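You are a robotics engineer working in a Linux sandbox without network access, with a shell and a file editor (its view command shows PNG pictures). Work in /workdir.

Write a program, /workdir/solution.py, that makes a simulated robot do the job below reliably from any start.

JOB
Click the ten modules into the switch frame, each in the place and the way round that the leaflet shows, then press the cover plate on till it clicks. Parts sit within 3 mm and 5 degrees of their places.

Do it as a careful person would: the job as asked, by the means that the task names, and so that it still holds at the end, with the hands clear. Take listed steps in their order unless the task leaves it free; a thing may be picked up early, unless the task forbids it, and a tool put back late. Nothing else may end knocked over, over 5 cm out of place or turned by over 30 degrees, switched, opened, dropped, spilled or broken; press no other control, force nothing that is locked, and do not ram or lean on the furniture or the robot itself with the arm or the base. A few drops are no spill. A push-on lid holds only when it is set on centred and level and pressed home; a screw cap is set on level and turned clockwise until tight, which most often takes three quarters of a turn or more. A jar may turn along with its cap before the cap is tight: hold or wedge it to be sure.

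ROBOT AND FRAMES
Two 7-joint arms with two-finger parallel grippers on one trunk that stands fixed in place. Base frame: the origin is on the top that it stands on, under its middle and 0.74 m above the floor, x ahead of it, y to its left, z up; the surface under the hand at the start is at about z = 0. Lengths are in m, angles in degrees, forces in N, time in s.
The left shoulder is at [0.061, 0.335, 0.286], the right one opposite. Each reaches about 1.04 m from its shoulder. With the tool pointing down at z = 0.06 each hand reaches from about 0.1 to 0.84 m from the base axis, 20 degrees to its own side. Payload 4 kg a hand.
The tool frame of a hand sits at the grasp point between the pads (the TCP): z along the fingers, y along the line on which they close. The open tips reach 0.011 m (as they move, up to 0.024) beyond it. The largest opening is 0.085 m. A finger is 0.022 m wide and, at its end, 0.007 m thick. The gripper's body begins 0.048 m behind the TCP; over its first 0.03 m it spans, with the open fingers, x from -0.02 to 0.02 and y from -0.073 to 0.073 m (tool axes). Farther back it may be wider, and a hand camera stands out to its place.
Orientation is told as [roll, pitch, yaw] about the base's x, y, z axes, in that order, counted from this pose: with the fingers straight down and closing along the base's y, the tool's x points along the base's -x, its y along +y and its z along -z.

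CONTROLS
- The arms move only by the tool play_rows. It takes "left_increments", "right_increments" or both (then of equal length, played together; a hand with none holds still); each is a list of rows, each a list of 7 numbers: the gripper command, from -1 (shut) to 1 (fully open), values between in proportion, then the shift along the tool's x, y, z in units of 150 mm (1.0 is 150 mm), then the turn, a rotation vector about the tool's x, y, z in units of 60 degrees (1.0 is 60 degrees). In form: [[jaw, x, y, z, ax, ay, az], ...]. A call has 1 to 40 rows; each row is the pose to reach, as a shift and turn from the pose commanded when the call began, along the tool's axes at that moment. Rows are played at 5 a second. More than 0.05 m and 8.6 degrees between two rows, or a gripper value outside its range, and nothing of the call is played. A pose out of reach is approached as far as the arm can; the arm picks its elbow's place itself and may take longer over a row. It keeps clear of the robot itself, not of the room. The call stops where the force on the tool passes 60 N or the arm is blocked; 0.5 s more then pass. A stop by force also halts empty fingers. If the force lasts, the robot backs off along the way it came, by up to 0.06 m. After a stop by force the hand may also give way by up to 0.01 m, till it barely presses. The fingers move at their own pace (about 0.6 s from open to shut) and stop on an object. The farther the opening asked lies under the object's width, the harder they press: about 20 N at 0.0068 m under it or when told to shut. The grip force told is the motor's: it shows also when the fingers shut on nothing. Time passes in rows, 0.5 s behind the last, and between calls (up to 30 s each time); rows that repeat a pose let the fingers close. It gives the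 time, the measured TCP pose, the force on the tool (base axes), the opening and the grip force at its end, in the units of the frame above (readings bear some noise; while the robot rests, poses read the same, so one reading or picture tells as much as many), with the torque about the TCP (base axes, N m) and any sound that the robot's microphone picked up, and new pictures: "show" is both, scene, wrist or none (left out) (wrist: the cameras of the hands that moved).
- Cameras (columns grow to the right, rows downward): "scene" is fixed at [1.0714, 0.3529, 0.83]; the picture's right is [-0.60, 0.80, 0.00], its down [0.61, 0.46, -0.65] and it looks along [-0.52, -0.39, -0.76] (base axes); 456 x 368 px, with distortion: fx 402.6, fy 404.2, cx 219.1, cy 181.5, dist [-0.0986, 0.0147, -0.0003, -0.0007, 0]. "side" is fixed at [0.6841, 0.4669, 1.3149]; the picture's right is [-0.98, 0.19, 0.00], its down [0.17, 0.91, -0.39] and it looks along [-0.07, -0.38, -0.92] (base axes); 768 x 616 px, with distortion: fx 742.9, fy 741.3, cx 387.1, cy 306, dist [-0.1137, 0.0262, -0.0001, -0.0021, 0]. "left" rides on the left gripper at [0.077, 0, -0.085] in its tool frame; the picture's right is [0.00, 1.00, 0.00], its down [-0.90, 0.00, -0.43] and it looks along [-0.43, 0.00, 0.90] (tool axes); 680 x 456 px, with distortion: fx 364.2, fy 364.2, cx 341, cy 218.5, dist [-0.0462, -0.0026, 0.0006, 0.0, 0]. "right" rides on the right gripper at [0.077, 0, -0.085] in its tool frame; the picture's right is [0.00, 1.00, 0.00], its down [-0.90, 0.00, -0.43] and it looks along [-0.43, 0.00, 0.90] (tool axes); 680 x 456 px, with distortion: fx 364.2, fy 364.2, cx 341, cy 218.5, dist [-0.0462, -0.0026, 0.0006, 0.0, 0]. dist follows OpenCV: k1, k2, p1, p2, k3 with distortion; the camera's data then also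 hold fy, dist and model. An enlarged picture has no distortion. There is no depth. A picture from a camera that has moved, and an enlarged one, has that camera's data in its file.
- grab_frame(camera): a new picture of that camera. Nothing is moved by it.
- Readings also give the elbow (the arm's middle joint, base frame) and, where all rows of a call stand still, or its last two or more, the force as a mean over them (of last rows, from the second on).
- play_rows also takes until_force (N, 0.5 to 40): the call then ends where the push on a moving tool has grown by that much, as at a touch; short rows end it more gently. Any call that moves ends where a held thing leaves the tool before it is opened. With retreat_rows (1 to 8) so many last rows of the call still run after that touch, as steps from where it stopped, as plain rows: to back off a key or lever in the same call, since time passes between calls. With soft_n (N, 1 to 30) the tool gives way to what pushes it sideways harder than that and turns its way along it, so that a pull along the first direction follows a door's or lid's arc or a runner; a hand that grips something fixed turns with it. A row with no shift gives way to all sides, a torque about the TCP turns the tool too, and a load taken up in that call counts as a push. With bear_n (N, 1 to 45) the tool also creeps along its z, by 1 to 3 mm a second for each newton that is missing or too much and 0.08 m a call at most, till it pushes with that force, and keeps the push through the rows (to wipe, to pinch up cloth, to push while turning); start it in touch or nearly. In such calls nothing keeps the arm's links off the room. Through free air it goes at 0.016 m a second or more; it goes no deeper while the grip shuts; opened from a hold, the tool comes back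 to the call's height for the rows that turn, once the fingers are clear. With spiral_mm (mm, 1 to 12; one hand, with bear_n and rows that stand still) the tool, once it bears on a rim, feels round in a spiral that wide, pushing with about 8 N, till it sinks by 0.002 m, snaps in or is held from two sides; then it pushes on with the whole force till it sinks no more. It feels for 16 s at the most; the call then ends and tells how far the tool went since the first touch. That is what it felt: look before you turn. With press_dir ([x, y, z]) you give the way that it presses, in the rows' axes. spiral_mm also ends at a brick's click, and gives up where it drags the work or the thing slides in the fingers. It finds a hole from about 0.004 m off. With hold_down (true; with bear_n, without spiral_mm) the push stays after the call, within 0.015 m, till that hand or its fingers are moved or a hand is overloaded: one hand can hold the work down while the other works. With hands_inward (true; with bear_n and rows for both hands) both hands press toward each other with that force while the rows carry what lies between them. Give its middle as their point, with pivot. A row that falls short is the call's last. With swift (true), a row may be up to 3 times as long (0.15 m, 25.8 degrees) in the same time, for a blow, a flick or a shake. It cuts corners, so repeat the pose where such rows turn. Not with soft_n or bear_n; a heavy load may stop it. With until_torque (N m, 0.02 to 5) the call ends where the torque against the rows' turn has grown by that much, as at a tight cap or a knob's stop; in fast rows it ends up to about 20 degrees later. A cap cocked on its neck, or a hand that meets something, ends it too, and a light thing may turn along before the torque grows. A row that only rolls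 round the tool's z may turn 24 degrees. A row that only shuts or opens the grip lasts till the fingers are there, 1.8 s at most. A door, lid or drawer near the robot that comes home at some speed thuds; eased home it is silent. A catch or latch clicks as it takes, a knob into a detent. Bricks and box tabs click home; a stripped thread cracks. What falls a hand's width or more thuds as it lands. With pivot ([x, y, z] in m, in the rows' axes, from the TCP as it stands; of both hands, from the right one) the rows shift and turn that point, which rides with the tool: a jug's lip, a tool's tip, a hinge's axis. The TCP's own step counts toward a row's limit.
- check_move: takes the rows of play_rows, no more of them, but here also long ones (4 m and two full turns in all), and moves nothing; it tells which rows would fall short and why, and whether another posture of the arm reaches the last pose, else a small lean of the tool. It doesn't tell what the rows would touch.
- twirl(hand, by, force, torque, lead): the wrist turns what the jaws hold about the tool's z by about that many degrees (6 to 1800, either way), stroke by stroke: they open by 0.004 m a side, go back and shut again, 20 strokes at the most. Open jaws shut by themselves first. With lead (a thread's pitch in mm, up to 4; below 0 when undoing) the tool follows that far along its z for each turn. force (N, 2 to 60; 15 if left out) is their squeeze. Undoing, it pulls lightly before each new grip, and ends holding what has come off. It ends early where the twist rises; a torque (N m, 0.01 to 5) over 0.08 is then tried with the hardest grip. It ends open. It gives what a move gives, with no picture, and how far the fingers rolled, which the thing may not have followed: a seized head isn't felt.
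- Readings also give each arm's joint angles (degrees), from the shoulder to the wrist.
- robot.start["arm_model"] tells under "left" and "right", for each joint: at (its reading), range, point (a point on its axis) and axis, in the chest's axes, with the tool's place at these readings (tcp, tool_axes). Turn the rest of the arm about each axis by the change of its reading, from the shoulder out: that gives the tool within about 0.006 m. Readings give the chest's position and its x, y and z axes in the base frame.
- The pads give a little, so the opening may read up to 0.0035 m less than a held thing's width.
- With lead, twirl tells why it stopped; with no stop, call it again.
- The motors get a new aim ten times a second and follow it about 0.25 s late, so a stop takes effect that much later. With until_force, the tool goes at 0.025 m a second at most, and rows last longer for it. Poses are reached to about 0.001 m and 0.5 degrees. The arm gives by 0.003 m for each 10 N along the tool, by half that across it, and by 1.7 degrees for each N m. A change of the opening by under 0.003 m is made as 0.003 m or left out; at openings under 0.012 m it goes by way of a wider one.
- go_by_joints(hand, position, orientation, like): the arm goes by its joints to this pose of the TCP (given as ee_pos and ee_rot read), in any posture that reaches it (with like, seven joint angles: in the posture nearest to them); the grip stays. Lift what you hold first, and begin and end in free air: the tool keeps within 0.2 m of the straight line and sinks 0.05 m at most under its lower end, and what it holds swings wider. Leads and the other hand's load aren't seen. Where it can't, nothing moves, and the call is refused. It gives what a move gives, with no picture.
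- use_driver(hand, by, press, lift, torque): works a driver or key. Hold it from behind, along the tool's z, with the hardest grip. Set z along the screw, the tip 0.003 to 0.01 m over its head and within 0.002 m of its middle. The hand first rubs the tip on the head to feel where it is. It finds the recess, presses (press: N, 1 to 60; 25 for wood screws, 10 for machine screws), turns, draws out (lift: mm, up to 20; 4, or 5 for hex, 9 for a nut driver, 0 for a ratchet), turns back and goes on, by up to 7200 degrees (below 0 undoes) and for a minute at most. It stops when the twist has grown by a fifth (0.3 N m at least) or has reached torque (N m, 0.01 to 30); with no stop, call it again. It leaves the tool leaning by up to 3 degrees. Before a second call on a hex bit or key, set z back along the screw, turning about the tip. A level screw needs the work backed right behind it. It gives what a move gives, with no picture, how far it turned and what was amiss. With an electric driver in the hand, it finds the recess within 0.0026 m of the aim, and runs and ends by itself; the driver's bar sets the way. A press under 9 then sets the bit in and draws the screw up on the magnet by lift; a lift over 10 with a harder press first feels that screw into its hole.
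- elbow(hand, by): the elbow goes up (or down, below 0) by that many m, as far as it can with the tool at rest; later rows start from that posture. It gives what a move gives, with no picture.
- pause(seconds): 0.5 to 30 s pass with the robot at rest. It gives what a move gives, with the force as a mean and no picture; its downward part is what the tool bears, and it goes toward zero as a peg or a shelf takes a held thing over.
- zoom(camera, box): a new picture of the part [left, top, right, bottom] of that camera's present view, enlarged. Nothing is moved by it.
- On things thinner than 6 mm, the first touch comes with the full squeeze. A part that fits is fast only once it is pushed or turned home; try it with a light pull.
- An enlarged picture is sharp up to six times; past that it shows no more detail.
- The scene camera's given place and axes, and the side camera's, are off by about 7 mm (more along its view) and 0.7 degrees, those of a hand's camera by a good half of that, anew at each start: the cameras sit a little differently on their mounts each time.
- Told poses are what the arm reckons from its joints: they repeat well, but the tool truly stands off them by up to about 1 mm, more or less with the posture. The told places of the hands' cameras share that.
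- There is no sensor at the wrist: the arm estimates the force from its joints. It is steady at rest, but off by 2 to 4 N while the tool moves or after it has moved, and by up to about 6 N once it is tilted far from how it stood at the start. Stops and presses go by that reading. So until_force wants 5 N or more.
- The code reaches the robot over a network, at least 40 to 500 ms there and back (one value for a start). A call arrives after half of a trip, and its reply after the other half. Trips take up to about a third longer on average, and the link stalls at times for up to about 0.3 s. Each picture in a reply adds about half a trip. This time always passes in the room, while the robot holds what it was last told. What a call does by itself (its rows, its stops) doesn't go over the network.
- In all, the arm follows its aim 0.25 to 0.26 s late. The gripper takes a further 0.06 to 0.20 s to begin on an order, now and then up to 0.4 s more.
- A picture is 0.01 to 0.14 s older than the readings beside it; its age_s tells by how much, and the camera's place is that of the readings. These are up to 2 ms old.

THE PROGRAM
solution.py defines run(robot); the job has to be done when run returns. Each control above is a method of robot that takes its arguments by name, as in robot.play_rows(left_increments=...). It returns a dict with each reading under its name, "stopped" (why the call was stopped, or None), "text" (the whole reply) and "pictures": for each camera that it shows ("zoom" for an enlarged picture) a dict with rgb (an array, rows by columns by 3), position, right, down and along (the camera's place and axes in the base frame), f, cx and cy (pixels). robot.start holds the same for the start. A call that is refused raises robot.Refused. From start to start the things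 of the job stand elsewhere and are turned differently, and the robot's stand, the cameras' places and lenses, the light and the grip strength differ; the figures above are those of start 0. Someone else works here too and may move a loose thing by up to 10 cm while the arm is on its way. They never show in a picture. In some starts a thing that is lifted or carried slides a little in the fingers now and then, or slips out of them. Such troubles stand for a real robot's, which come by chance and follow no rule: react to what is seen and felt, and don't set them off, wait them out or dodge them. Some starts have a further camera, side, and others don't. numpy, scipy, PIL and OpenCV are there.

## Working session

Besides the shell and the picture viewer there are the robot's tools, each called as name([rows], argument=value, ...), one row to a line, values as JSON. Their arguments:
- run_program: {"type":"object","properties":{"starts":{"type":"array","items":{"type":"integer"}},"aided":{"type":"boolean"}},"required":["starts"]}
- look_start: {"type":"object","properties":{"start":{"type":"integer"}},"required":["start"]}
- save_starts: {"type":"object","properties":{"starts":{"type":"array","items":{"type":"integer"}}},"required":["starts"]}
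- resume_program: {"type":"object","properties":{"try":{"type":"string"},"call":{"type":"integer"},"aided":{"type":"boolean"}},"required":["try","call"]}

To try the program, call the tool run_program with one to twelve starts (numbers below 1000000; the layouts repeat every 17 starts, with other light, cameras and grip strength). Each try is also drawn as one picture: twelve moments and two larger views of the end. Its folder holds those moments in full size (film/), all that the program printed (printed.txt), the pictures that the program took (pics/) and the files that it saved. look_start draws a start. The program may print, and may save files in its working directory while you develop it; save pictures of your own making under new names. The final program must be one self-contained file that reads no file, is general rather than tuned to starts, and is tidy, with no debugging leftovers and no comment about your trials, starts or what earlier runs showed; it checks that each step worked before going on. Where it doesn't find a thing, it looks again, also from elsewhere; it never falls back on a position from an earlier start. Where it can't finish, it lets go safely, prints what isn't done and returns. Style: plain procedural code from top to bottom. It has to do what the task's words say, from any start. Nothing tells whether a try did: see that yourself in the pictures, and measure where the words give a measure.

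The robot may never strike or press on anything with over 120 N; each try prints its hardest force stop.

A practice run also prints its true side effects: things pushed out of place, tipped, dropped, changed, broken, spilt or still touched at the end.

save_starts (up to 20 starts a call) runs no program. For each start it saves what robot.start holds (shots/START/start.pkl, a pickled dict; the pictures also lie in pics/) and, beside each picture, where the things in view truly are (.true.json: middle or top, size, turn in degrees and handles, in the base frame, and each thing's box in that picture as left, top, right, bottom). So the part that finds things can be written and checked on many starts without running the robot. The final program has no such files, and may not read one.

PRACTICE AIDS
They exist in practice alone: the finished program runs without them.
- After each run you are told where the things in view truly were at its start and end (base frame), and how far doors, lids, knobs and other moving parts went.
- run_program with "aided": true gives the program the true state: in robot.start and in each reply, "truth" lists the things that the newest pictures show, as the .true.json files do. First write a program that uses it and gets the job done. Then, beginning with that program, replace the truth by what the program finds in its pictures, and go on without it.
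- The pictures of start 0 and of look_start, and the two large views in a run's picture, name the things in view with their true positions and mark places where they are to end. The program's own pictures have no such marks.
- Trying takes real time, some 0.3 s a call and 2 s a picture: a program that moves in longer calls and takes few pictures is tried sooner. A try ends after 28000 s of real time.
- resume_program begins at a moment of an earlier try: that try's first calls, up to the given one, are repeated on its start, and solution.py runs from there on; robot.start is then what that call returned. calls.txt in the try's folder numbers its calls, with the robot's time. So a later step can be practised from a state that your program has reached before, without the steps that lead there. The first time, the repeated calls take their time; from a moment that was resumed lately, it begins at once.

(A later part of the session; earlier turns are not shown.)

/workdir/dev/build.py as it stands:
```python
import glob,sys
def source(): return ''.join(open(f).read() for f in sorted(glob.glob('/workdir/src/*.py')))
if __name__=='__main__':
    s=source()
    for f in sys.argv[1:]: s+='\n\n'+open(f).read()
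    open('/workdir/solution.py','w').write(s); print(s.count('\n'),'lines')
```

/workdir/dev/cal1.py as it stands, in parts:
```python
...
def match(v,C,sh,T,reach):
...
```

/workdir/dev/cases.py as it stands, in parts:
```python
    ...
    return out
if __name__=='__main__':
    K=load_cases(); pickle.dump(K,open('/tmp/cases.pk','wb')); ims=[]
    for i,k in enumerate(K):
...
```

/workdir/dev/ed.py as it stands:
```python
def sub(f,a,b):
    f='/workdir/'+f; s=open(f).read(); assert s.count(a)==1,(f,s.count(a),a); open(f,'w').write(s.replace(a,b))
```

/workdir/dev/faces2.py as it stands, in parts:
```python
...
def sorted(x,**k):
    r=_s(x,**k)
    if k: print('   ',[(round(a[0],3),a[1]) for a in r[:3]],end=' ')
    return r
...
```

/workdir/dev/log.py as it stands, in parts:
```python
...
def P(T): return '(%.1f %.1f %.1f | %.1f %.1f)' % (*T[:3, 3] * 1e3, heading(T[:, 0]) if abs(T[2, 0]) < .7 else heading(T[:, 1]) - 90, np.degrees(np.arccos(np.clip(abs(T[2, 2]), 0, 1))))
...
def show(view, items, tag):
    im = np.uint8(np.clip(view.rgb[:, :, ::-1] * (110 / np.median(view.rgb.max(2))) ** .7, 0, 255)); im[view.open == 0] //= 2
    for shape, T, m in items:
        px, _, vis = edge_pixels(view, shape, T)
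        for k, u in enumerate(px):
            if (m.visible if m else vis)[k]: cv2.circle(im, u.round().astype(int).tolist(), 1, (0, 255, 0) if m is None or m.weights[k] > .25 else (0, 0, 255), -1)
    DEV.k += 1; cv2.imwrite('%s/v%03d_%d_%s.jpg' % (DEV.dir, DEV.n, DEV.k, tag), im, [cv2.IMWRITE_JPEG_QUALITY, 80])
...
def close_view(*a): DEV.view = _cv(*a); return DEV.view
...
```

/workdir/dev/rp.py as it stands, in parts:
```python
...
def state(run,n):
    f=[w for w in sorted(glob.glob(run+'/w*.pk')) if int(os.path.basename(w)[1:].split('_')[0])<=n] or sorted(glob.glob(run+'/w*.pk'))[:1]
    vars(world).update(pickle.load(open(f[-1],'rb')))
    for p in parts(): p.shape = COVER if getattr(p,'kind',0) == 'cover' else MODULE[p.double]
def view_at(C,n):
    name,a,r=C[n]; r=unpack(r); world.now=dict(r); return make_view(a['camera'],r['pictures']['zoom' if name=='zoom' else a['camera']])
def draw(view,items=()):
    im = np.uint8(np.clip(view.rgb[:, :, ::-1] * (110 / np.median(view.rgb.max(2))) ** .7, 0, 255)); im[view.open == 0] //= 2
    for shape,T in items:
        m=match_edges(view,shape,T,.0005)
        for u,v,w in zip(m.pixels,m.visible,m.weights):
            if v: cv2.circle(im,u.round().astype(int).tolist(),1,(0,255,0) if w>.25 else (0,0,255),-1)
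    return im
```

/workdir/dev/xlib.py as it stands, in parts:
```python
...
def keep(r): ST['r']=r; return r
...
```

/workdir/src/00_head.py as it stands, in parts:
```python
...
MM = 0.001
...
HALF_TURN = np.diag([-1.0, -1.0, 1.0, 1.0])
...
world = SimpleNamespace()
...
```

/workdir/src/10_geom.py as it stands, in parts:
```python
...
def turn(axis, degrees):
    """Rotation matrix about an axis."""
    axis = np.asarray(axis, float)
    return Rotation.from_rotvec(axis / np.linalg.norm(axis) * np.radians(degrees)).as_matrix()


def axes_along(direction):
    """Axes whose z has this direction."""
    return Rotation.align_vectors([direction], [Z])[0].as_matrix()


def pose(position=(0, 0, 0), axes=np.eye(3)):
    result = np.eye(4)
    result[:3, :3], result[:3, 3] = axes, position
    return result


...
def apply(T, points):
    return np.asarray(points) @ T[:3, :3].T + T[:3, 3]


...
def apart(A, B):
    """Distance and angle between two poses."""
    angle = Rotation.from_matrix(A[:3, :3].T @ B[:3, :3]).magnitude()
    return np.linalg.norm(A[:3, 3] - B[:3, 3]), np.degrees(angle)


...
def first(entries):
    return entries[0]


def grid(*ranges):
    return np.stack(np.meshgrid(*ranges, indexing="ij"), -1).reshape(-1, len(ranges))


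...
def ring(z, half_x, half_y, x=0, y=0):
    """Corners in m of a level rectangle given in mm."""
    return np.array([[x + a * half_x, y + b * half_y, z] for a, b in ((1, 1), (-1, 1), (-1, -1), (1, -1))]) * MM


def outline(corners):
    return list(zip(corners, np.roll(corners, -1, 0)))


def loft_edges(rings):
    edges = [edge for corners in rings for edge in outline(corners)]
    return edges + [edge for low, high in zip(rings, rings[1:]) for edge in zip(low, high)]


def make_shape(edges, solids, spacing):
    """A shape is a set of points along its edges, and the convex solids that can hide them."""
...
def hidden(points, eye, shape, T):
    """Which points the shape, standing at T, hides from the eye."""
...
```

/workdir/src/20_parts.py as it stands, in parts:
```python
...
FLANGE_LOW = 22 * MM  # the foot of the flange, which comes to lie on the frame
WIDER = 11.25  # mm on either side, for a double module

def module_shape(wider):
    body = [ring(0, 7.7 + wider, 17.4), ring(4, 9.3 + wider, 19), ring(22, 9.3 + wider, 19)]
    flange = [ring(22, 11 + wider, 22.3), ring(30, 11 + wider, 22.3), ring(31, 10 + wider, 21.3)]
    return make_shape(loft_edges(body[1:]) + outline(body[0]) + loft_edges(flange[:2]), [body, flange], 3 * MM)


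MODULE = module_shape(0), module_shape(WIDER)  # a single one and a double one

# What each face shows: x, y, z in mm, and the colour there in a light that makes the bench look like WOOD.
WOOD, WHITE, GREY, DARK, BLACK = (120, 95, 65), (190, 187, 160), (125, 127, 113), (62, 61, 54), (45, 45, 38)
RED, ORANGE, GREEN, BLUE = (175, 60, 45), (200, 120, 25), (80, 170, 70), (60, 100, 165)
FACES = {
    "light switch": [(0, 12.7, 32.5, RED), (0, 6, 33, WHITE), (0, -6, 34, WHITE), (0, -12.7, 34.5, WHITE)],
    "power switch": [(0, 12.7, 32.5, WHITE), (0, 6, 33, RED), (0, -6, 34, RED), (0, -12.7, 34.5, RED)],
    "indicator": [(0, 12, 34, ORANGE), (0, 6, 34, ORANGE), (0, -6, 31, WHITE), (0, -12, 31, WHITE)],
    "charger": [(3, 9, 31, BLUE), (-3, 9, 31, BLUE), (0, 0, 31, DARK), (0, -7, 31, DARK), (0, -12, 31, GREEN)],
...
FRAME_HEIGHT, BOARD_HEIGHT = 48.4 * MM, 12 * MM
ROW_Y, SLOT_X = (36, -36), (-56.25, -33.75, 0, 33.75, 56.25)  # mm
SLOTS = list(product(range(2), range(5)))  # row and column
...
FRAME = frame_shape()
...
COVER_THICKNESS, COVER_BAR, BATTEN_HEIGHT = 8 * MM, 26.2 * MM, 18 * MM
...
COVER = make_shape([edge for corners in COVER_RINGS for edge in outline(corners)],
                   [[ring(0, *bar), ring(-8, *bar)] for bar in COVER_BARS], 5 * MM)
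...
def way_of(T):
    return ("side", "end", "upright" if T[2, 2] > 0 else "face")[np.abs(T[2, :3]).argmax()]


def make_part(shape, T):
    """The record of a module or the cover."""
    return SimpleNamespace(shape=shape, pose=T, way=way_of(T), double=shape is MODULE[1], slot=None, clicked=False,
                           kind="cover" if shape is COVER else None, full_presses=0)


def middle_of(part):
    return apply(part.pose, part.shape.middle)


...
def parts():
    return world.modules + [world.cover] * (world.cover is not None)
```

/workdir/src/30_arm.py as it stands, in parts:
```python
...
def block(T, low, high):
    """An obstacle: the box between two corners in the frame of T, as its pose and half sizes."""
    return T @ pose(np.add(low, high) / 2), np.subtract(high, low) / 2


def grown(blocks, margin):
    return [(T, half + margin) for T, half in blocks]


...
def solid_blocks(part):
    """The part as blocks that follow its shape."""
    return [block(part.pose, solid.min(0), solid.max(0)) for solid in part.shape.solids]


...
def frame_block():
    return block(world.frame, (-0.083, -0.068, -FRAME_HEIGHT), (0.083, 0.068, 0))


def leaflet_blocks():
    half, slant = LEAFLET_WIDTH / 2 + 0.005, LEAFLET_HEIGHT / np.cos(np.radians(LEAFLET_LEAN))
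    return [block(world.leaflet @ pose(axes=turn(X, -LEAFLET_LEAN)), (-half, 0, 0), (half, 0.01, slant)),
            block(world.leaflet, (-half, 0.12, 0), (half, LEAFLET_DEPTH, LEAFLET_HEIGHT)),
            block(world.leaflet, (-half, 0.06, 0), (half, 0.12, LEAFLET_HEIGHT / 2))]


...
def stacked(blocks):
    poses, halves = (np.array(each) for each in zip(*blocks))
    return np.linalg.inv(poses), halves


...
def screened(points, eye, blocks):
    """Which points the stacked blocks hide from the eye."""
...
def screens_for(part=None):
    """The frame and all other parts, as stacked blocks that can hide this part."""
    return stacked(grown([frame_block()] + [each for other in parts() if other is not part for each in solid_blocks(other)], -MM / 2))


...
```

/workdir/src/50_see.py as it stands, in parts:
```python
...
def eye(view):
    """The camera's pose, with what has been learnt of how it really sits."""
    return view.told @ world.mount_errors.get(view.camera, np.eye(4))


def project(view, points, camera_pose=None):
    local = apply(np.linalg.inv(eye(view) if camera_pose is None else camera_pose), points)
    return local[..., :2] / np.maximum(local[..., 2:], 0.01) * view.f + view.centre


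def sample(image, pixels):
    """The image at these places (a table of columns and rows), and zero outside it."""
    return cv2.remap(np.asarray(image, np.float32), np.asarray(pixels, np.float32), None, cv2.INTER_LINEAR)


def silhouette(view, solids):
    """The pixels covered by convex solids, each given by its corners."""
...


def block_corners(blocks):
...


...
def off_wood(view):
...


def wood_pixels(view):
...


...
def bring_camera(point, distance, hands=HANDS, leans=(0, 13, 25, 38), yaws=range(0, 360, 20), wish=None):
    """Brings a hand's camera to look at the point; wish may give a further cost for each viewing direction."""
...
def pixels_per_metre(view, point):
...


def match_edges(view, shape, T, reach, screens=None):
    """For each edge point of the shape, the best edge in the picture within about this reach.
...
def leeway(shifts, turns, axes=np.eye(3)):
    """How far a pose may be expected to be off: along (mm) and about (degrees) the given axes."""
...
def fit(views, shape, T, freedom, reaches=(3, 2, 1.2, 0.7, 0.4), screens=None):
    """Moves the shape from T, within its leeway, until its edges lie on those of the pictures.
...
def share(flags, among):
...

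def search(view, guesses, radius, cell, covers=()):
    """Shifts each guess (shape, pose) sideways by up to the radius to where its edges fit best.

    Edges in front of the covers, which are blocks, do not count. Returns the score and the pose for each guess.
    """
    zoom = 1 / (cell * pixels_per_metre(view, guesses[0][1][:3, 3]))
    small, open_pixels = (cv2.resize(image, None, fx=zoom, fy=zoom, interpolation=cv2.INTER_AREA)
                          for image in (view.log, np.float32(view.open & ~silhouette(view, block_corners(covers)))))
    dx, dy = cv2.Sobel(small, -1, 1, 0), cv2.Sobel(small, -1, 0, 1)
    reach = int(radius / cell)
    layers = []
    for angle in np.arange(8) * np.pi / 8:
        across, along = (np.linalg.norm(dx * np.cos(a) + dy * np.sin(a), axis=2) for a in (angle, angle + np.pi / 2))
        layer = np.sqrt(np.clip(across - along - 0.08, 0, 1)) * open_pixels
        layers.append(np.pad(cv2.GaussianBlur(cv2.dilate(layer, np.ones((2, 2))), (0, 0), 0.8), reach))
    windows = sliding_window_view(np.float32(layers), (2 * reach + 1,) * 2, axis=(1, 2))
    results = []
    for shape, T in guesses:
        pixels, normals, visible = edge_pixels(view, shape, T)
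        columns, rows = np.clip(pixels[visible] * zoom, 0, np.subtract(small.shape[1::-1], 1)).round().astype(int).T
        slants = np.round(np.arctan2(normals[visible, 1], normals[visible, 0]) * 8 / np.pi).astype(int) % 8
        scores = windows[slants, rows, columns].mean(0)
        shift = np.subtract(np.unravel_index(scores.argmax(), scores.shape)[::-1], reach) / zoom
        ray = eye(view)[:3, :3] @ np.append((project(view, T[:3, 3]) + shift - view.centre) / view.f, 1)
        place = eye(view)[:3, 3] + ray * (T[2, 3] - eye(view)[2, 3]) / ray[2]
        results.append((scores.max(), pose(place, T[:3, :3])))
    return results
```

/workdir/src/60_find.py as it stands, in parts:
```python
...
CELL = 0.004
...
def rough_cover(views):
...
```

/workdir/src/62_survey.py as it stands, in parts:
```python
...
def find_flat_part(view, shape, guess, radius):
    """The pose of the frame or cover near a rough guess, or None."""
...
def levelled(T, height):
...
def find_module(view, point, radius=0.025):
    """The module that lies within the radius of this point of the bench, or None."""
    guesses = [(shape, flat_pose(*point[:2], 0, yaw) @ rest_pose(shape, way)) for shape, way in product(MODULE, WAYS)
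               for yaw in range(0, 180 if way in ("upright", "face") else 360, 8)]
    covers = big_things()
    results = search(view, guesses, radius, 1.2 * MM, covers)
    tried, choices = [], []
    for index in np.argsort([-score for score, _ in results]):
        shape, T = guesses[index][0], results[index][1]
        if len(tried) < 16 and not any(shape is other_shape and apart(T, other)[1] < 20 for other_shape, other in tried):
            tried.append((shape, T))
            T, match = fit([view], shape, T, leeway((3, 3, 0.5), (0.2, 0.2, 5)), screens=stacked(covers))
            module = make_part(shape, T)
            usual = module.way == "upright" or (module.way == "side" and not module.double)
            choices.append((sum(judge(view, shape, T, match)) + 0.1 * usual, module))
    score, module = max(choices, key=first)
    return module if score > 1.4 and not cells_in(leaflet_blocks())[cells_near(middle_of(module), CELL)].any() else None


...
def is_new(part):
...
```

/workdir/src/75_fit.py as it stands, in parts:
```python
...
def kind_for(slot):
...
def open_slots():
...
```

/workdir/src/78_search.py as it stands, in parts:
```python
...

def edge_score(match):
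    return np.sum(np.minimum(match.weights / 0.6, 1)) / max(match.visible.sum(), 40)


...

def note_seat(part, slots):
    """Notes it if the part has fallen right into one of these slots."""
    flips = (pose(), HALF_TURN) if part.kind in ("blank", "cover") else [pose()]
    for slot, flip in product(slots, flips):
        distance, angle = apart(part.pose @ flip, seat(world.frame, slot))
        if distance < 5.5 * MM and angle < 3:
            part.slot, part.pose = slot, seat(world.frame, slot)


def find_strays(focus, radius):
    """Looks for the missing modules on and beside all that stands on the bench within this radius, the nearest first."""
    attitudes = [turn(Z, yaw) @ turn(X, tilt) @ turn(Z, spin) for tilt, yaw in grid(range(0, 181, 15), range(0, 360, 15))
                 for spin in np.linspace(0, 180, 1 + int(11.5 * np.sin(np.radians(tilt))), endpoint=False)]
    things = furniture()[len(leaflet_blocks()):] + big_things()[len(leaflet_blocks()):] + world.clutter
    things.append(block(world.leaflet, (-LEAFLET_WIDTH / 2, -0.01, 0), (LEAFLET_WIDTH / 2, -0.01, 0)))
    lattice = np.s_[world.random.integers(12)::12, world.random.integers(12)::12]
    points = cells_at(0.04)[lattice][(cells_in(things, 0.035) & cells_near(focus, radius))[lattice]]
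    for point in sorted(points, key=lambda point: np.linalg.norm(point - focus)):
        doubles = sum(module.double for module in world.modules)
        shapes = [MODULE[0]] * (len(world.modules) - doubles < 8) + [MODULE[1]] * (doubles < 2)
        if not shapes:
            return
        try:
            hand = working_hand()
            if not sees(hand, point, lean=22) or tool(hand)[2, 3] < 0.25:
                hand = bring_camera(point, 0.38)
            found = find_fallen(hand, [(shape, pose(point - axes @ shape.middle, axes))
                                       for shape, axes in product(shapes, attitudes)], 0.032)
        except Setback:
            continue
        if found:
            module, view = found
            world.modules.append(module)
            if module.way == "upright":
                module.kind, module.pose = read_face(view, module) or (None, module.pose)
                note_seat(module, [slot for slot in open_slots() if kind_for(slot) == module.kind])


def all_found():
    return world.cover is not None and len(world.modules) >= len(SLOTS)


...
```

View /workdir/view/m.jpg

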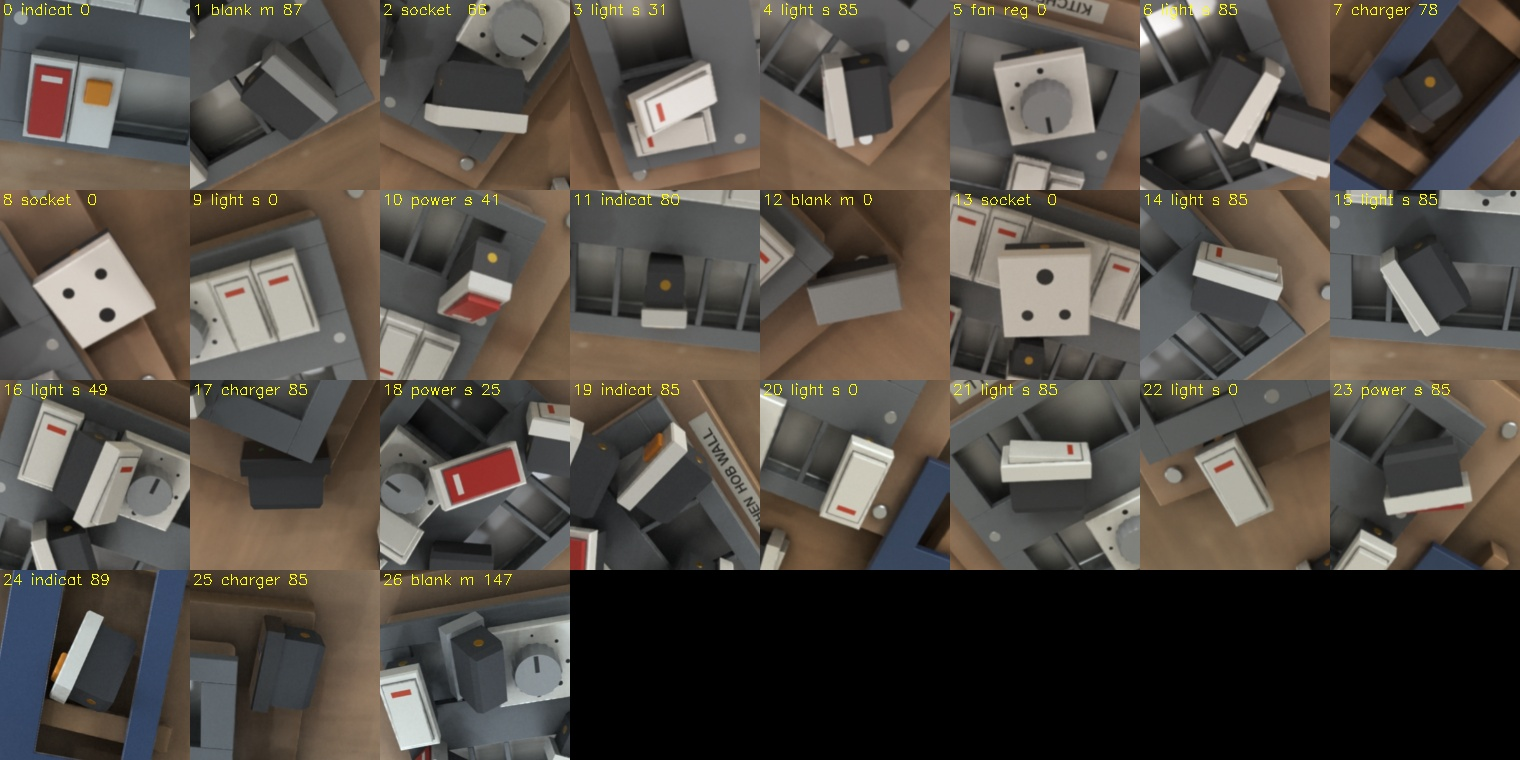

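```bash
cd /workdir && cat > dev/refs.py <<'E'
from rp import *
K=pickle.load(open('/tmp/cases.pk','rb')); ims=[]
ATT=[turn(Z, yaw) @ turn(X, tilt) @ turn(Z, spin) for tilt, yaw in grid(range(0, 181, 15), range(0, 360, 15)) for spin in np.linspace(0, 180, 1 + int(11.5 * np.sin(np.radians(tilt))), endpoint=False)]
def load(i):
    k=K[i]; state(k['run'],k['n']); keep=[]
    for m in world.modules:
        if m.slot=='gone':
            o=[j for j in K[:i] if j['run']==k['run'] and 'ref' in j and np.linalg.norm(np.subtract(j['truth']['centre'],m.pose[:3,3]+[0,0,.015]))<.002]
            if not o: continue
            m.pose=o[0]['ref']; m.slot=None; m.way=way_of(m.pose)
            if m.way=='upright': note_seat(m,[s for s in open_slots() if kind_for(s)==m.kind])
        keep.append(m)
    world.modules=keep
    return k,[view_at(k['C'],n) for n in sorted(k['C'])]
if __name__=='__main__':
  for i in range(len(K)):
    k,V=load(i); t=k['truth']; shape=MODULE[t['size'][0]>.03]; c=np.array(t['centre']); R=[]; sc=screens_for(); V=V[1:]
    for A in ATT:
        if abs(np.degrees(np.arccos(A[2,2].clip(-1,1)))-t['tilt'])<9:
            T=pose(c-A[:,2]*t['size'][2]/2,A); R.append((sum(edge_score(match_edges(v,shape,T,.002,sc)) for v in V),T))
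    R=[fit(V,shape,T,leeway((1,1,1),(6,6,6)),screens=sc)[0] for _,T in sorted(R,key=first)[::-1][:12]]
    s,T=max(((np.mean([edge_score(match_edges(v,shape,T,.0007,sc)) for v in V]),T) for T in R),key=first); k['ref']=T
    print(i,'%.2f'%s,((T[:3,3]+T[:3,2]*t['size'][2]/2-c)*1e3).round(1),round(np.degrees(np.arccos(T[2,2]))-t['tilt']),V[0].rgb.shape[:2],end=' | ')
  pickle.dump(K,open('/tmp/cases.pk','wb'))
E
time python3 dev/refs.py; cp /tmp/cases.pk dev/cases.pk
```

```text
0 1.00 [0.1 0.5 0.8] 0 (455, 680) | 1 0.87 [-0.3 -0.1  0.7] 1 (455, 680) | 2 0.53 [-0.  -0.1  0.9] -9 (455, 680) | 3 0.94 [-0.7 -0.2  0.5] 0 (455, 680) | 4 0.88 [-1.  -0.4  0.7] 1 (455, 680) | 5 0.96 [-0.3  0.3  0.5] 1 (455, 680) | 6 0.83 [-0.5 -0.1  0.6] 0 (455, 680) | 7 0.80 [-1.1  0.4  0.8] 1 (455, 680) | 8 0.96 [-0.7  0.2  1.1] 0 (455, 680) | 9 0.95 [-0.3  1.1  0.8] 2 (455, 680) | 10 0.79 [-0.4  0.9 -0. ] 4 (455, 680) | 11 0.83 [-0.3  0.8  0.1] -1 (455, 680) | 12 0.96 [-0.6  0.1  0.1] 0 (455, 680) | 13 0.93 [-0.4 -0.5  0.9] 1 (455, 680) | 14 0.94 [ 0.7 -0.5  0.4] 1 (455, 680) | 15 0.93 [ 0.2 -1.2  0.6] -1 (455, 680) | 16 0.80 [-0.3  0.3  1.2] 0 (455, 680) | 17 0.92 [ 0.2 -0.6  0.9] 1 (455, 680) | 18 0.87 [ 0.2 -0.4  0.2] 3 (455, 680) | 19 0.89 [ 0.5 -0.9  0.9] 0 (455, 680) | 20 0.95 [ 0.3 -0.6  0.7] 0 (455, 680) | 21 0.93 [ 0.4 -1.   0.7] -1 (455, 680) | 22 0.97 [ 1.  -0.8  1.1] 0 (455, 680) | 23 0.84 [-0.2 -0.8  2.2] -1 (455, 680) | 24 0.89 [-0.5  0.9 -0.3] 2 (455, 680) | 25 0.85 [-0.5  0.5  1.3] 1 (455, 680) | 26 0.87 [-0.6  0.5  2.4] 0 (455, 680) | 
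real	1m38.189s
user	1m29.817s
sys	0m0.236s
```

```bash
cd /workdir && python3 - <<'E'
import sys; sys.path.insert(0,'dev')
from ed import sub
sub('src/50_see.py','''def search(view, guesses, radius, cell, covers=()):
    """Shifts each guess (shape, pose) sideways by up to the radius to where its edges fit best.

    Edges in front of the covers, which are blocks, do not count. Returns the score and the pose for each guess.
    """''','''def search(view, guesses, radius, cell, worth=1):
    """Shifts each guess (shape, pose) sideways by up to the radius to where its edges fit best.

    Worth may tell for each pixel how much an edge there counts. Returns the score and the pose for each guess.
    """''')
sub('src/50_see.py','''    small, open_pixels = (cv2.resize(image, None, fx=zoom, fy=zoom, interpolation=cv2.INTER_AREA)
                          for image in (view.log, np.float32(view.open & ~silhouette(view, block_corners(covers)))))''','''    small, worth = (cv2.resize(image, None, fx=zoom, fy=zoom, interpolation=cv2.INTER_AREA)
                    for image in (view.log, np.float32(view.open * worth)))''')
sub('src/50_see.py','0, 1)) * open_pixels','0, 1)) * worth')
sub('src/62_survey.py','results = search(view, guesses, radius, 1.2 * MM, covers)','results = search(view, guesses, radius, 1.2 * MM, 1 - silhouette(view, block_corners(covers)))')
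E
cat > dev/s1.py <<'E'
from refs import *
import time
def known_lines(view):
    mask=np.zeros_like(view.open); width=int(2.4*MM*pixels_per_metre(view,world.frame[:3,3]))
    rings=[ring(z,9.7+WIDER*(c==2),19.4,SLOT_X[c],ROW_Y[r]) for r,c in open_slots() for z in (0,-5)]+[ring(0,83,68),ring(-5,83,68),ring(-36.4,120,85),ring(-48.4,120,85)]
    shape=make_shape([e for r in rings for e in outline(r)],FRAME.solids and [[FRAME.solids[0][:4],FRAME.solids[0][:4]-.0001*Z]],4*MM)
    for shape,T,part in [(shape,world.frame,None)]+[(p.shape,p.pose,p) for p in parts()]:
        pts=apply(T,shape.points); vis=~hidden(pts,eye(view)[:3,3],shape,T)
        if part: vis&=~screened(pts,eye(view)[:3,3],screens_for(part))
        ends=project(view,apply(T,shape.points[vis,None]+np.array([[-3],[3]])*MM*shape.tangents[vis,None]))
        cv2.polylines(mask,list(ends.clip(-9999,9999).round().astype(np.int32)),False,1,width)
    return mask|silhouette(view,[apply(world.frame,ring(-36.4,52,7,0,-78))])&~silhouette(view,[apply(world.frame,FRAME.corners)])
def feats(view,shape,T,match,known,screens):
    w=np.minimum(match.weights/.6,1); kn=sample(known,[match.pixels])[0]; nv=max(match.visible.sum(),30)
    body,flange=(silhouette(view,[apply(T,c)]) for c in shape.solids); face=silhouette(view,[apply(T,shape.solids[1][-4:]+z*Z) for z in (0,.003)])
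    front=(eye(view)[:3,3]-T[:3,3])@T[:3,2]>FLANGE_LOW
    body,flange=(body&~flange,flange) if front else (body,flange&~body)
    k=np.ones((int(2.6*MM*match.scale)|1,)*2); b=cv2.erode(body,k)>0; f=cv2.erode(flange,k)>0; fs=cv2.erode(flange&~face if front else flange,k)>0
    br=view.rgb[...,1]/world.wood_colours[view.camera][1]
    return [w.sum()/nv,(w*(1-kn)).sum()/nv,nv,share(view.grad>.05,b|fs),share(view.grad>.1,b|fs),share(br>.8,b),np.median(br[b]) if b.any() else 0,share(wood_pixels(view),b|f),b.sum()/match.scale**2*1e6,(b|fs).sum()/match.scale**2*1e6]
def prep(view,p):
    g=cv2.GaussianBlur(view.log.mean(2),(0,0),.4*MM*pixels_per_metre(view,p)); view.grad=np.hypot(cv2.Sobel(g,-1,1,0),cv2.Sobel(g,-1,0,1))/8*MM*pixels_per_metre(view,p)
def same(A,B,shape):
    d=min(apart(A,B@f)[1] for f in ([pose(axes=turn(Z,a)) for a in range(0,360,90)] if shape is MODULE[1] else [pose(),HALF_TURN])); return d
def candidates(view,shape,point,disc,n=40):
    guesses=[(shape,pose(point-A@shape.middle,A)) for A in ATT]; known=known_lines(view); prep(view,point)
    ray=axes_along(point-eye(view)[:3,3]); res=search(view,guesses,.032,1.6*MM,1-disc*known); out=[]
    for idx in np.argsort([-s for s,_ in res])[:n]:
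        T,m=fit([view],shape,res[idx][1],leeway((3,3,20),(8,8,8),ray),reaches=(3,2.2,1.6,1.2,.8))
        T,m=fit([view],shape,T,leeway((2,2,10),(4,4,4),ray),reaches=(1,.7,.5))
        out.append((res[idx][0],T,feats(view,shape,T,m,known,None)))
    return out
if __name__=='__main__':
  R=[]; rs=np.random.default_rng(0)
  for i in range(int(sys.argv[1]),len(K),2):
    k,V=load(i); shape=MODULE[k['truth']['size'][0]>.03]; c=apply(k['ref'],shape.middle); row=[]
    for v in V[1:4]:
        ray=c-eye(v)[:3,3]; p=eye(v)[:3,3]+ray*(.05-eye(v)[2,3])/ray[2]+np.append(rs.uniform(-.02,.02,2),0)
        out=candidates(v,shape,p,.7); e=eye(v)[:3,3]
        good_=[np.linalg.norm(np.cross(apply(T,shape.middle)-e,ray/np.linalg.norm(ray)))<.004 and same(T,k['ref'],shape)<12 for _,T,_ in out]
        R.append((i,out,good_,[is_new(make_part(shape,T)) for _,T,_ in out])); row.append(good_.index(True) if any(good_) else None)
    print(i,row,end='; ',flush=True)
  pickle.dump(R,open('/tmp/s1_%s.pk'%sys.argv[1],'wb'))
E
export OMP_NUM_THREADS=1; time (python3 dev/s1.py 0 > /tmp/o0 2>&1 & python3 dev/s1.py 1 > /tmp/o1 2>&1; wait); cat /tmp/o0; echo; cat /tmp/o1
```

```text
0 [None, None, None]; 2 [33, None, None]; 4 [14, 13, 0]; 6 [35, 6, None]; 8 [1, 4, 4]; 10 [2, 3]; 12 [0, 6, 2]; 14 [0, 6, 15]; 16 [29, None, None]; 18 [3, 8, 12]; 20 [None, 5]; 22 [0, 10, 7]; 24 [1]; 26 [14, None, 38]; 
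1 [4, None, 24]; 3 [None, None, None]; 5 [4, 8, 11]; 7 [None, None, 6]; 9 [2, None, None]; 11 [0, 13, 30]; 13 [0, None, None]; 15 [5, None, 6]; 17 [0, 7, 1]; 19 [0, None, None]; 21 [22, 36, 39]; 23 [0, 28, 5]; 25 [5, 1, 14]; 
real	1m23.059s
user	2m34.021s
sys	0m1.348s
```

```bash
cd /workdir && cat > /tmp/t.py <<'E'
import pickle,numpy as np
np.set_printoptions(suppress=True,precision=2,linewidth=160)
R=pickle.load(open('/tmp/s1_0.pk','rb'))+pickle.load(open('/tmp/s1_1.pk','rb'))
G=[];B=[]
for i,out,g,new in R:
    F=np.array([[s]+f for s,_,f in out]); g=np.array(g); new=np.array(new)
    if g.any(): G.append(F[g][F[g][:,1].argmax()])
    b=~g&new
    if b.any(): B+=list(F[b][np.argsort(-F[b][:,1])[:5]])
print('search E Enew nv g05 g10 bright medbr wood bodyA plainA')
for X in (G,B): print(np.percentile(X,[5,25,50,75,95],axis=0))
E
python3 /tmp/t.py
```

```text
search E Enew nv g05 g10 bright medbr wood bodyA plainA
[[   0.61    0.67    0.53   75.5     0.      0.      0.      0.      0.      0.      0.  ]
 [   0.67    0.83    0.58   90.      0.04    0.01    0.      0.39    0.     10.3    68.76]
 [   0.72    0.88    0.66   97.      0.12    0.06    0.      0.58    0.    640.58  924.07]
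 [   0.77    0.93    0.76  126.75    0.33    0.21    0.04    0.69    0.01  729.35 1030.34]
 [   0.87    1.      0.89  152.7     1.      1.      0.65    1.13    0.15  824.56 1122.22]]
[[   0.62    0.62    0.29   61.      0.      0.      0.      0.      0.      0.      0.  ]
 [   0.67    0.72    0.5    74.      0.      0.      0.      0.      0.      0.      0.  ]
 [   0.72    0.78    0.58   90.      0.11    0.05    0.      0.38    0.     30.15   83.53]
 [   0.77    0.84    0.66  119.      0.42    0.25    0.15    0.7     0.03  595.37  779.74]
 [   0.84    0.92    0.78  161.8     0.92    0.69    0.98    1.78    0.28  802.61 1125.41]]
```

```bash
cd /workdir && python3 - <<'E'
import sys; sys.path.insert(0,'dev')
from ed import sub
sub('src/20_parts.py','''def module_shape(wider):
    body = [ring(0, 7.7 + wider, 17.4), ring(4, 9.3 + wider, 19), ring(22, 9.3 + wider, 19)]
    flange = [ring(22, 11 + wider, 22.3), ring(30, 11 + wider, 22.3), ring(31, 10 + wider, 21.3)]
    return make_shape(loft_edges(body[1:]) + outline(body[0]) + loft_edges(flange[:2]), [body, flange], 3 * MM)
''','''def module_shape(wider):
    """A module's shape has a skin too: points on its body and flange, each with its area as an outward vector."""
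    body = [ring(0, 7.7 + wider, 17.4), ring(4, 9.3 + wider, 19), ring(22, 9.3 + wider, 19)]
    flange = [ring(22, 11 + wider, 22.3), ring(30, 11 + wider, 22.3), ring(31, 10 + wider, 21.3)]
    shape = make_shape(loft_edges(body[1:]) + outline(body[0]) + loft_edges(flange[:2]), [body, flange], 3 * MM)
    skin = []
    for solid, axis, side in product(shape.solids, np.eye(3), (-1, 1)):
        low, size = solid.min(0), np.ptp(solid, axis=0)
        counts = np.where(axis, 1, np.ceil(size / (7 * MM)))
        points = low + size * ((grid(*map(np.arange, counts)) + 0.5) / counts + side * axis / 2)
        skin += [(point, side * axis * np.prod(size / counts) / (size @ axis)) for point in points
                 if abs(point[2] - FLANGE_LOW) > 0.1 * MM]
    shape.skin, shape.skin_areas = map(np.array, zip(*skin))
    return shape
''')
s=open('src/78_search.py').read()
a=s.index('def edge_score'); b=s.index('def note_seat'); c=s.index('def find_strays'); d=s.index('def all_found')
new1='''def views_round(point, radius):
    """Enlarged pictures of this place from three sides."""
    views, sides = [], []
    for _ in range(3):
        hand = bring_camera(point, 0.2 + radius, leans=(13, 25, 38), wish=lambda along: (
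            10 * abs(along[2] + 0.9) + sum(15 * max(0.7 - np.linalg.norm(along - side), 0) for side in sides)))
        views.append(close_view(hand, point, radius))
        sides.append(eye(views[-1])[:3, 2])
    return views


def edge_score(views, shape, T, screens):
    """The share of the shape's visible edges that these pictures show."""
    matches = [match_edges(view, shape, T, 0.7 * MM, screens) for view in views]
    return sum(np.minimum(match.weights / 0.6, 1).sum() for match in matches) / max(sum(match.visible.sum() for match in matches), 80)


def find_cover(views):
    """Looks closely at the cover if these views show it. It may lie askew on something."""
    guess = rough_cover(views)
    if guess is None:
        return
    hand = bring_camera(guess[:3, 3], 0.33, leans=(13, 25, 38, 50))
    T = find_flat_part(close_view(hand, guess[:3, 3], 0.14), COVER, guess, 0.04)
    if T is None:
        views = views_round(guess[:3, 3], 0.16)
        guesses = [(COVER, levelled(guess, height * MM) @ pose(axes=turn(Z, yaw) @ turn(X, roll) @ turn(Y, pitch)))
                   for height, yaw, roll, pitch in grid(range(8, 81, 12), range(-9, 10, 3), range(-24, 25, 8), range(-24, 25, 8))]
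        poses = [fit(views, COVER, T, leeway((5, 5, 10), (6, 6, 4)), reaches=(7, 5, 4, 3, 2, 1.2, 0.7))[0]
                 for _, T in sorted(search(views[0], guesses, 0.05, 3 * MM), key=first)[-30:]]
        score, T = max(((edge_score(views, COVER, T, screens_for()), T) for T in poses), key=first)
        if score < 0.7:
            return
    world.cover = make_part(COVER, T if apart(T, world.frame)[1] < 90 else T @ HALF_TURN)
    world.battens = world.battens or [block(levelled(T, 0), (-0.075, -0.085, 0), (0.075, 0.085, BATTEN_HEIGHT - 2 * MM))]
    note_seat(world.cover, ["front"])


'''
new2='''def signs_of_modules(view):
    """How strongly each pixel speaks for (1) or against (-1) an unknown module's body there, and for its flange."""
    def covered(blocks):
        return silhouette(view, block_corners(grown(blocks, MM))) > 0

    frame = covered([frame_block()])
    top = silhouette(view, [apply(world.frame, ring(0, 81, 66))]) > 0
    top &= silhouette(view, [apply(world.frame, ring(0, 69, 21, 0, y)) for y in ROW_Y]) == 0
    grey = np.median(view.rgb[top, 1]) if top.sum() > 2000 else world.wood_colours[view.camera][1]
    shade, hue = np.log((view.rgb[..., 1] + 5) / (grey + 5)), off_wood(view)[..., 0]
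    dark, pale = np.clip(-0.5 - shade / 0.2, 0, 1), np.maximum(np.clip(shade / 0.2 - 0.4, 0, 1), hue > 0.3)
    strange = np.where(top, np.maximum(0.7 * dark, pale), np.where(frame, 0.25 + 0.5 * np.clip(shade / 0.3 - 1, 0, 1), 1))
    label = block(world.frame, (-0.052, -0.085, BOARD_HEIGHT - FRAME_HEIGHT), (0.052, -0.07, BOARD_HEIGHT - FRAME_HEIGHT))
    strange[covered([label] + leaflet_blocks()) & ~frame] = 0
    for part in parts():
        known = covered(solid_blocks(part))
        strange[known] = 1 if part is world.cover else 0.8 * dark[known] * (part.slot in SLOTS and part.kind != "charger")
    like = np.dstack([dark, np.maximum(np.maximum(pale, 0.9 * dark), 0.6)])
    like[(wood_pixels(view) & (shade > -0.8)) | (hue < -0.95)] = 0
    return np.float32((like * (1 + strange[..., None]) - 1) * view.open[..., None])


def skin_scores(views, signs, shape, poses, screens):
    """For a stack of a module's poses, the area in square cm on which each view's signs speak for it."""
    points = shape.skin @ poses[:, :3, :3].swapaxes(1, 2) + poses[:, None, :3, 3]
    areas = shape.skin_areas @ poses[:, :3, :3].swapaxes(1, 2) / 0.01 ** 2
    scores = []
    for view, sign in zip(views, signs):
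        ray = eye(view)[:3, 3] - poses[0, :3, 3]
        facing = np.maximum(areas @ ray / np.linalg.norm(ray), 0)
        facing[facing > 0] *= ~screened(points[facing > 0], eye(view)[:3, 3], screens)
        values = sample(sign, project(view, points))
        scores.append(np.sum(facing * np.where(shape.skin[:, 2] < FLANGE_LOW, values[..., 0], values[..., 1]), 1))
    return np.array(scores)


def likely_poses(views, signs, shape, point):
    """Some unlike poses near the point in which a module fits the signs, found by trying and varying."""
    axes, middles = Rotation.random(1200, world.random), point + world.random.normal(0, 4 * MM, (1200, 3))
    for spread in (1, 0.8, 0.6, 0.45, 0.3, 0):
        poses = np.array([pose(middle - each @ shape.middle, each) for middle, each in zip(middles, axes.as_matrix())])
        scores = np.maximum(skin_scores(views, signs, shape, poses, stacked([frame_block()])), 0).sum(0)
        normals, best = poses[:, :3, 2], []
        while len(best) < 40 and scores.max() > -np.inf:
            best.append(scores.argmax())
            likeness = np.abs(np.sum(poses[:, :3, :3] * poses[best[-1], :3, :3], 1)).min(1)
            scores[(likeness > 0.96) & (normals @ normals[best[-1]] > 0)] = -np.inf
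        noise = spread * world.random.normal(size=(20 * len(best), 6)) * (np.arange(20 * len(best)) % 20 > 0)[:, None]
        axes = Rotation.from_rotvec(0.2 * noise[:, :3]) * axes[np.repeat(best, 20)]
        middles = middles[np.repeat(best, 20)] + 4 * MM * noise[:, 3:]
    return poses[best]


def odd_places(views, signs, point, radius):
    """The places near the point where at least two views show signs of a module, the clearest first."""
    steps = np.arange(-radius, radius, CELL)
    places = grid(point[0] + steps, point[1] + steps, np.arange(0.012, 0.1, CELL)).reshape(len(steps), -1, 3)
    seen = [sample(cv2.GaussianBlur(sign.max(2).clip(0), (0, 0), 7 * MM * pixels_per_metre(view, point)), project(view, places))
            for view, sign in zip(views, signs)]
    scores, places = (np.sum(seen, 0) - np.max(seen, 0)).ravel(), places.reshape(-1, 3)
    while scores.max() > 0.3:
        place = places[scores.argmax()]
        scores[np.linalg.norm((places - place) * [1, 1, 0.5], axis=1) < 0.03] = 0
        yield place


def best_stray(views, signs, shape, poses):
    """The module that these poses lead to when they are fitted to the edges, or None."""
    screens, choices = screens_for(), []
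    for T in poses:
        T, _ = fit(views, shape, T, leeway((3, 3, 3), (8, 8, 8)), reaches=(3, 2, 1.4, 1, 0.6), screens=screens)
        area, edges = np.maximum(skin_scores(views, signs, shape, T[None], screens), 0).mean(), edge_score(views, shape, T, screens)
        choices.append((edges + area / 20, edges, area, make_part(shape, T)))
    _, edges, area, module = max(choices, key=first)
    return edges, area, module


'''
open('src/78_search.py','w').write(s[:a]+new1+s[b:c]+new2+s[d:])
E
cat > dev/s2.py <<'E'
from refs import *
import time
def same(A,B,shape): return min(apart(A,B@f)[1] for f in ([pose(axes=turn(Z,a)) for a in range(0,360,90)] if shape is MODULE[1] else [pose(),HALF_TURN]))
ims=[]
for i in ([int(a) for a in sys.argv[2:]] or range(int(sys.argv[1]),len(K),2)):
    k,V=load(i); shape=MODULE[k['truth']['size'][0]>.03]; c=apply(k['ref'],shape.middle); V=V[-3:]; t=time.time()
    S=[signs_of_modules(v) for v in V]; P=list(odd_places(V,S,c+[.01,-.01,0],.06)); d=[round(np.linalg.norm(p-c)*1e3) for p in P]
    r='%d peaks %s'%(i,d)
    for p in P[:2]:
        poses=likely_poses(V,S,shape,p); e,a,m=best_stray(V,S,shape,poses[:20])
        r+=' | e%.2f a%.1f d%.0f r%.0f'%(e,a,np.linalg.norm(middle_of(m)-c)*1e3,same(m.pose,k['ref'],shape))
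    print(r,' ref e%.2f a%s'%(edge_score(V,shape,k['ref'],screens_for()),skin_scores(V,S,shape,k['ref'][None],screens_for()).ravel().round(1)),'%.1fs'%(time.time()-t),flush=True)
    if sys.argv[2:]: ims.append(np.hstack([cv2.resize(x,(340,228)) for v,s in list(zip(V,S))[:2] for x in (draw(v,[(shape,m.pose)]),np.uint8(np.dstack([s[...,0],s[...,1],s[...,1]])*127+127))]))
if ims: cv2.imwrite('view/m.jpg',np.vstack(ims))
E
sed -i "s/    for p in parts(): p.shape = COVER if getattr/    world.random=np.random.default_rng(1)\n&/" dev/rp.py
export OMP_NUM_THREADS=1; time (python3 dev/s2.py 0 > /tmp/o0 2>&1 & python3 dev/s2.py 1 > /tmp/o1 2>&1; wait); cat /tmp/o0 /tmp/o1 | sort -n
```

```text
0 peaks [28, 20, 21, 50, 46, 46, 48, 47, 35] | e0.69 a5.7 d16 r84 | e0.81 a4.9 d20 r92  ref e1.00 a[4.5 5.9 4.7] 4.3s
1 peaks [25, 15, 47, 59, 56] | e0.66 a3.6 d3 r13 | e0.71 a3.8 d3 r16  ref e0.86 a[1.8 4.5 5.2] 4.3s
2 peaks [24, 24, 34, 52, 28, 75, 55, 58, 54] | e0.47 a7.8 d11 r30 | e0.78 a10.4 d1 r9  ref e0.54 a[ 6.8  7.  11.2] 5.4s
3 peaks [20, 26, 58, 26, 44, 49, 67, 55] | e0.90 a3.1 d1 r3 | e0.59 a2.7 d20 r88  ref e0.92 a[0.6 3.7 3.7] 3.9s
4 peaks [14, 21, 61, 38, 52, 51] | e0.85 a9.6 d1 r4 | e0.88 a9.4 d0 r3  ref e0.88 a[ 9.4 11.4  7.1] 4.1s
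5 peaks [18, 26, 36, 49, 26, 58, 65, 74, 54, 47, 80] | e0.75 a8.4 d5 r16 | e0.89 a7.6 d4 r0  ref e0.96 a[9.4 8.2 8.2] 5.3s
6 peaks [9, 47, 28, 66, 48, 46, 72, 29, 41, 47, 69] | e0.84 a9.2 d1 r3 | e0.51 a4.8 d24 r111  ref e0.84 a[ 8.6  9.  10.1] 4.1s
7 peaks [29, 18, 19, 63, 61, 42, 62, 49, 36, 56, 60, 71, 45, 62, 55, 45, 53, 94, 91, 70, 83, 92, 86, 71, 53, 68] | e0.38 a14.1 d29 r48 | e0.31 a13.3 d14 r55  ref e0.83 a[ 8.4  6.4 15. ] 4.2s
8 peaks [9, 29, 35, 58, 91, 31, 80, 76, 69, 59, 37, 36, 47] | e0.88 a16.9 d1 r3 | e0.73 a16.8 d1 r8  ref e0.95 a[15.6 18.1 18.1] 4.9s
9 peaks [19, 22, 43, 72, 35, 56] | e0.98 a4.5 d2 r7 | e0.67 a4.1 d8 r17  ref e0.95 a[2.2 5.5 3.7] 4.0s
10 peaks [24, 24, 68, 51, 45, 77, 60] | e0.59 a4.9 d27 r86 | e0.56 a3.9 d5 r51  ref e0.80 a[-0.5  5.4  3.3] 2.9s
11 peaks [22, 74, 33, 39, 51] | e0.85 a2.8 d2 r1 | e0.45 a0.9 d67 r44  ref e0.82 a[2.  2.9 2.3] 4.0s
12 peaks [10, 52, 24, 55] | e0.97 a8.6 d0 r0 | e0.38 a1.6 d58 r17  ref e0.96 a[12.6  7.9  5.2] 2.6s
13 peaks [44, 65, 56, 26, 58, 61, 104] | e0.50 a2.2 d29 r26 | e0.46 a1.3 d74 r38  ref e0.95 a[5.7 2.5 2.1] 4.9s
14 peaks [11, 34, 51, 28, 41, 68, 62, 28, 71] | e0.94 a7.7 d0 r2 | e0.46 a6.8 d12 r36  ref e0.93 a[ 5.   7.9 10.2] 2.9s
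15 peaks [25, 25, 39, 65, 27, 52, 36, 69, 39, 74] | e0.48 a8.0 d9 r36 | e0.64 a7.6 d8 r51  ref e0.92 a[ 5.8 10.   7.5] 5.0s
16 peaks [23, 29, 28, 51, 59, 63, 41, 56, 76, 53] | e0.46 a5.9 d29 r80 | e0.60 a4.4 d12 r21  ref e0.80 a[5.1 4.2 5.2] 5.2s
17 peaks [4, 63, 32, 29, 98] | e0.92 a10.6 d0 r1 | e0.37 a1.8 d54 r94  ref e0.92 a[11.3  8.3 12.1] 4.2s
18 peaks [9, 57, 26, 46, 51, 53, 34, 39, 73, 63, 59, 88, 83, 59] | e0.65 a6.7 d8 r39 | e0.58 a5.1 d33 r32  ref e0.85 a[5.  4.5 1.1] 4.0s
19 peaks [64, 20, 37, 48, 19, 92, 71, 48, 54] | e0.53 a3.6 d60 r107 | e0.57 a1.1 d13 r67  ref e0.91 a[-2.5 -3.1 -5.7] 5.5s
20 peaks [110, 75, 86, 50, 13, 62, 24, 50, 56, 78, 94, 43, 59, 57, 40, 42] | e0.28 a11.1 d106 r113 | e0.27 a13.3 d85 r88  ref e0.95 a[7.3 6.6 7.4] 4.0s
21 peaks [21, 49, 14, 53, 46, 48, 39, 58, 30, 85, 66, 41, 55] | e0.41 a8.0 d15 r39 | e0.30 a4.4 d22 r65  ref e0.95 a[10.8  6.8  6.4] 4.2s
22 peaks [9, 83, 55, 31, 75, 39, 30, 58] | e0.95 a9.3 d0 r1 | e0.41 a2.0 d86 r159  ref e0.97 a[ 7.7 10.1  9.3] 4.2s
23 peaks [12, 39, 35, 54, 90, 63, 77, 69, 42, 68] | e0.50 a6.6 d10 r41 | e0.34 a6.7 d22 r55  ref e0.85 a[6.4 6.9 5.9] 4.1s
24 peaks [7, 51, 43, 31, 29, 63, 32, 79, 55, 55] | e0.66 a13.8 d5 r24 | e0.60 a11.3 d27 r94  ref e0.90 a[13.7 13.9] 3.2s
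25 peaks [6, 43, 88, 32, 37, 80] | e0.94 a11.5 d1 r2 | e0.38 a8.1 d11 r102  ref e0.86 a[10.7 12.7 11.5] 3.8s
26 peaks [88, 57, 80, 30, 67, 31, 58, 32, 77, 30, 84, 75] | e0.62 a3.6 d97 r83 | e0.51 a2.5 d55 r100  ref e0.87 a[3.6 3.2 0.2] 4.3s
real	1m0.142s
user	1m48.307s
sys	0m0.604s
```

```bash
cd /workdir && python3 dev/s2.py 0 19 20 21 26 >/dev/null
```

```text
(no output)
```

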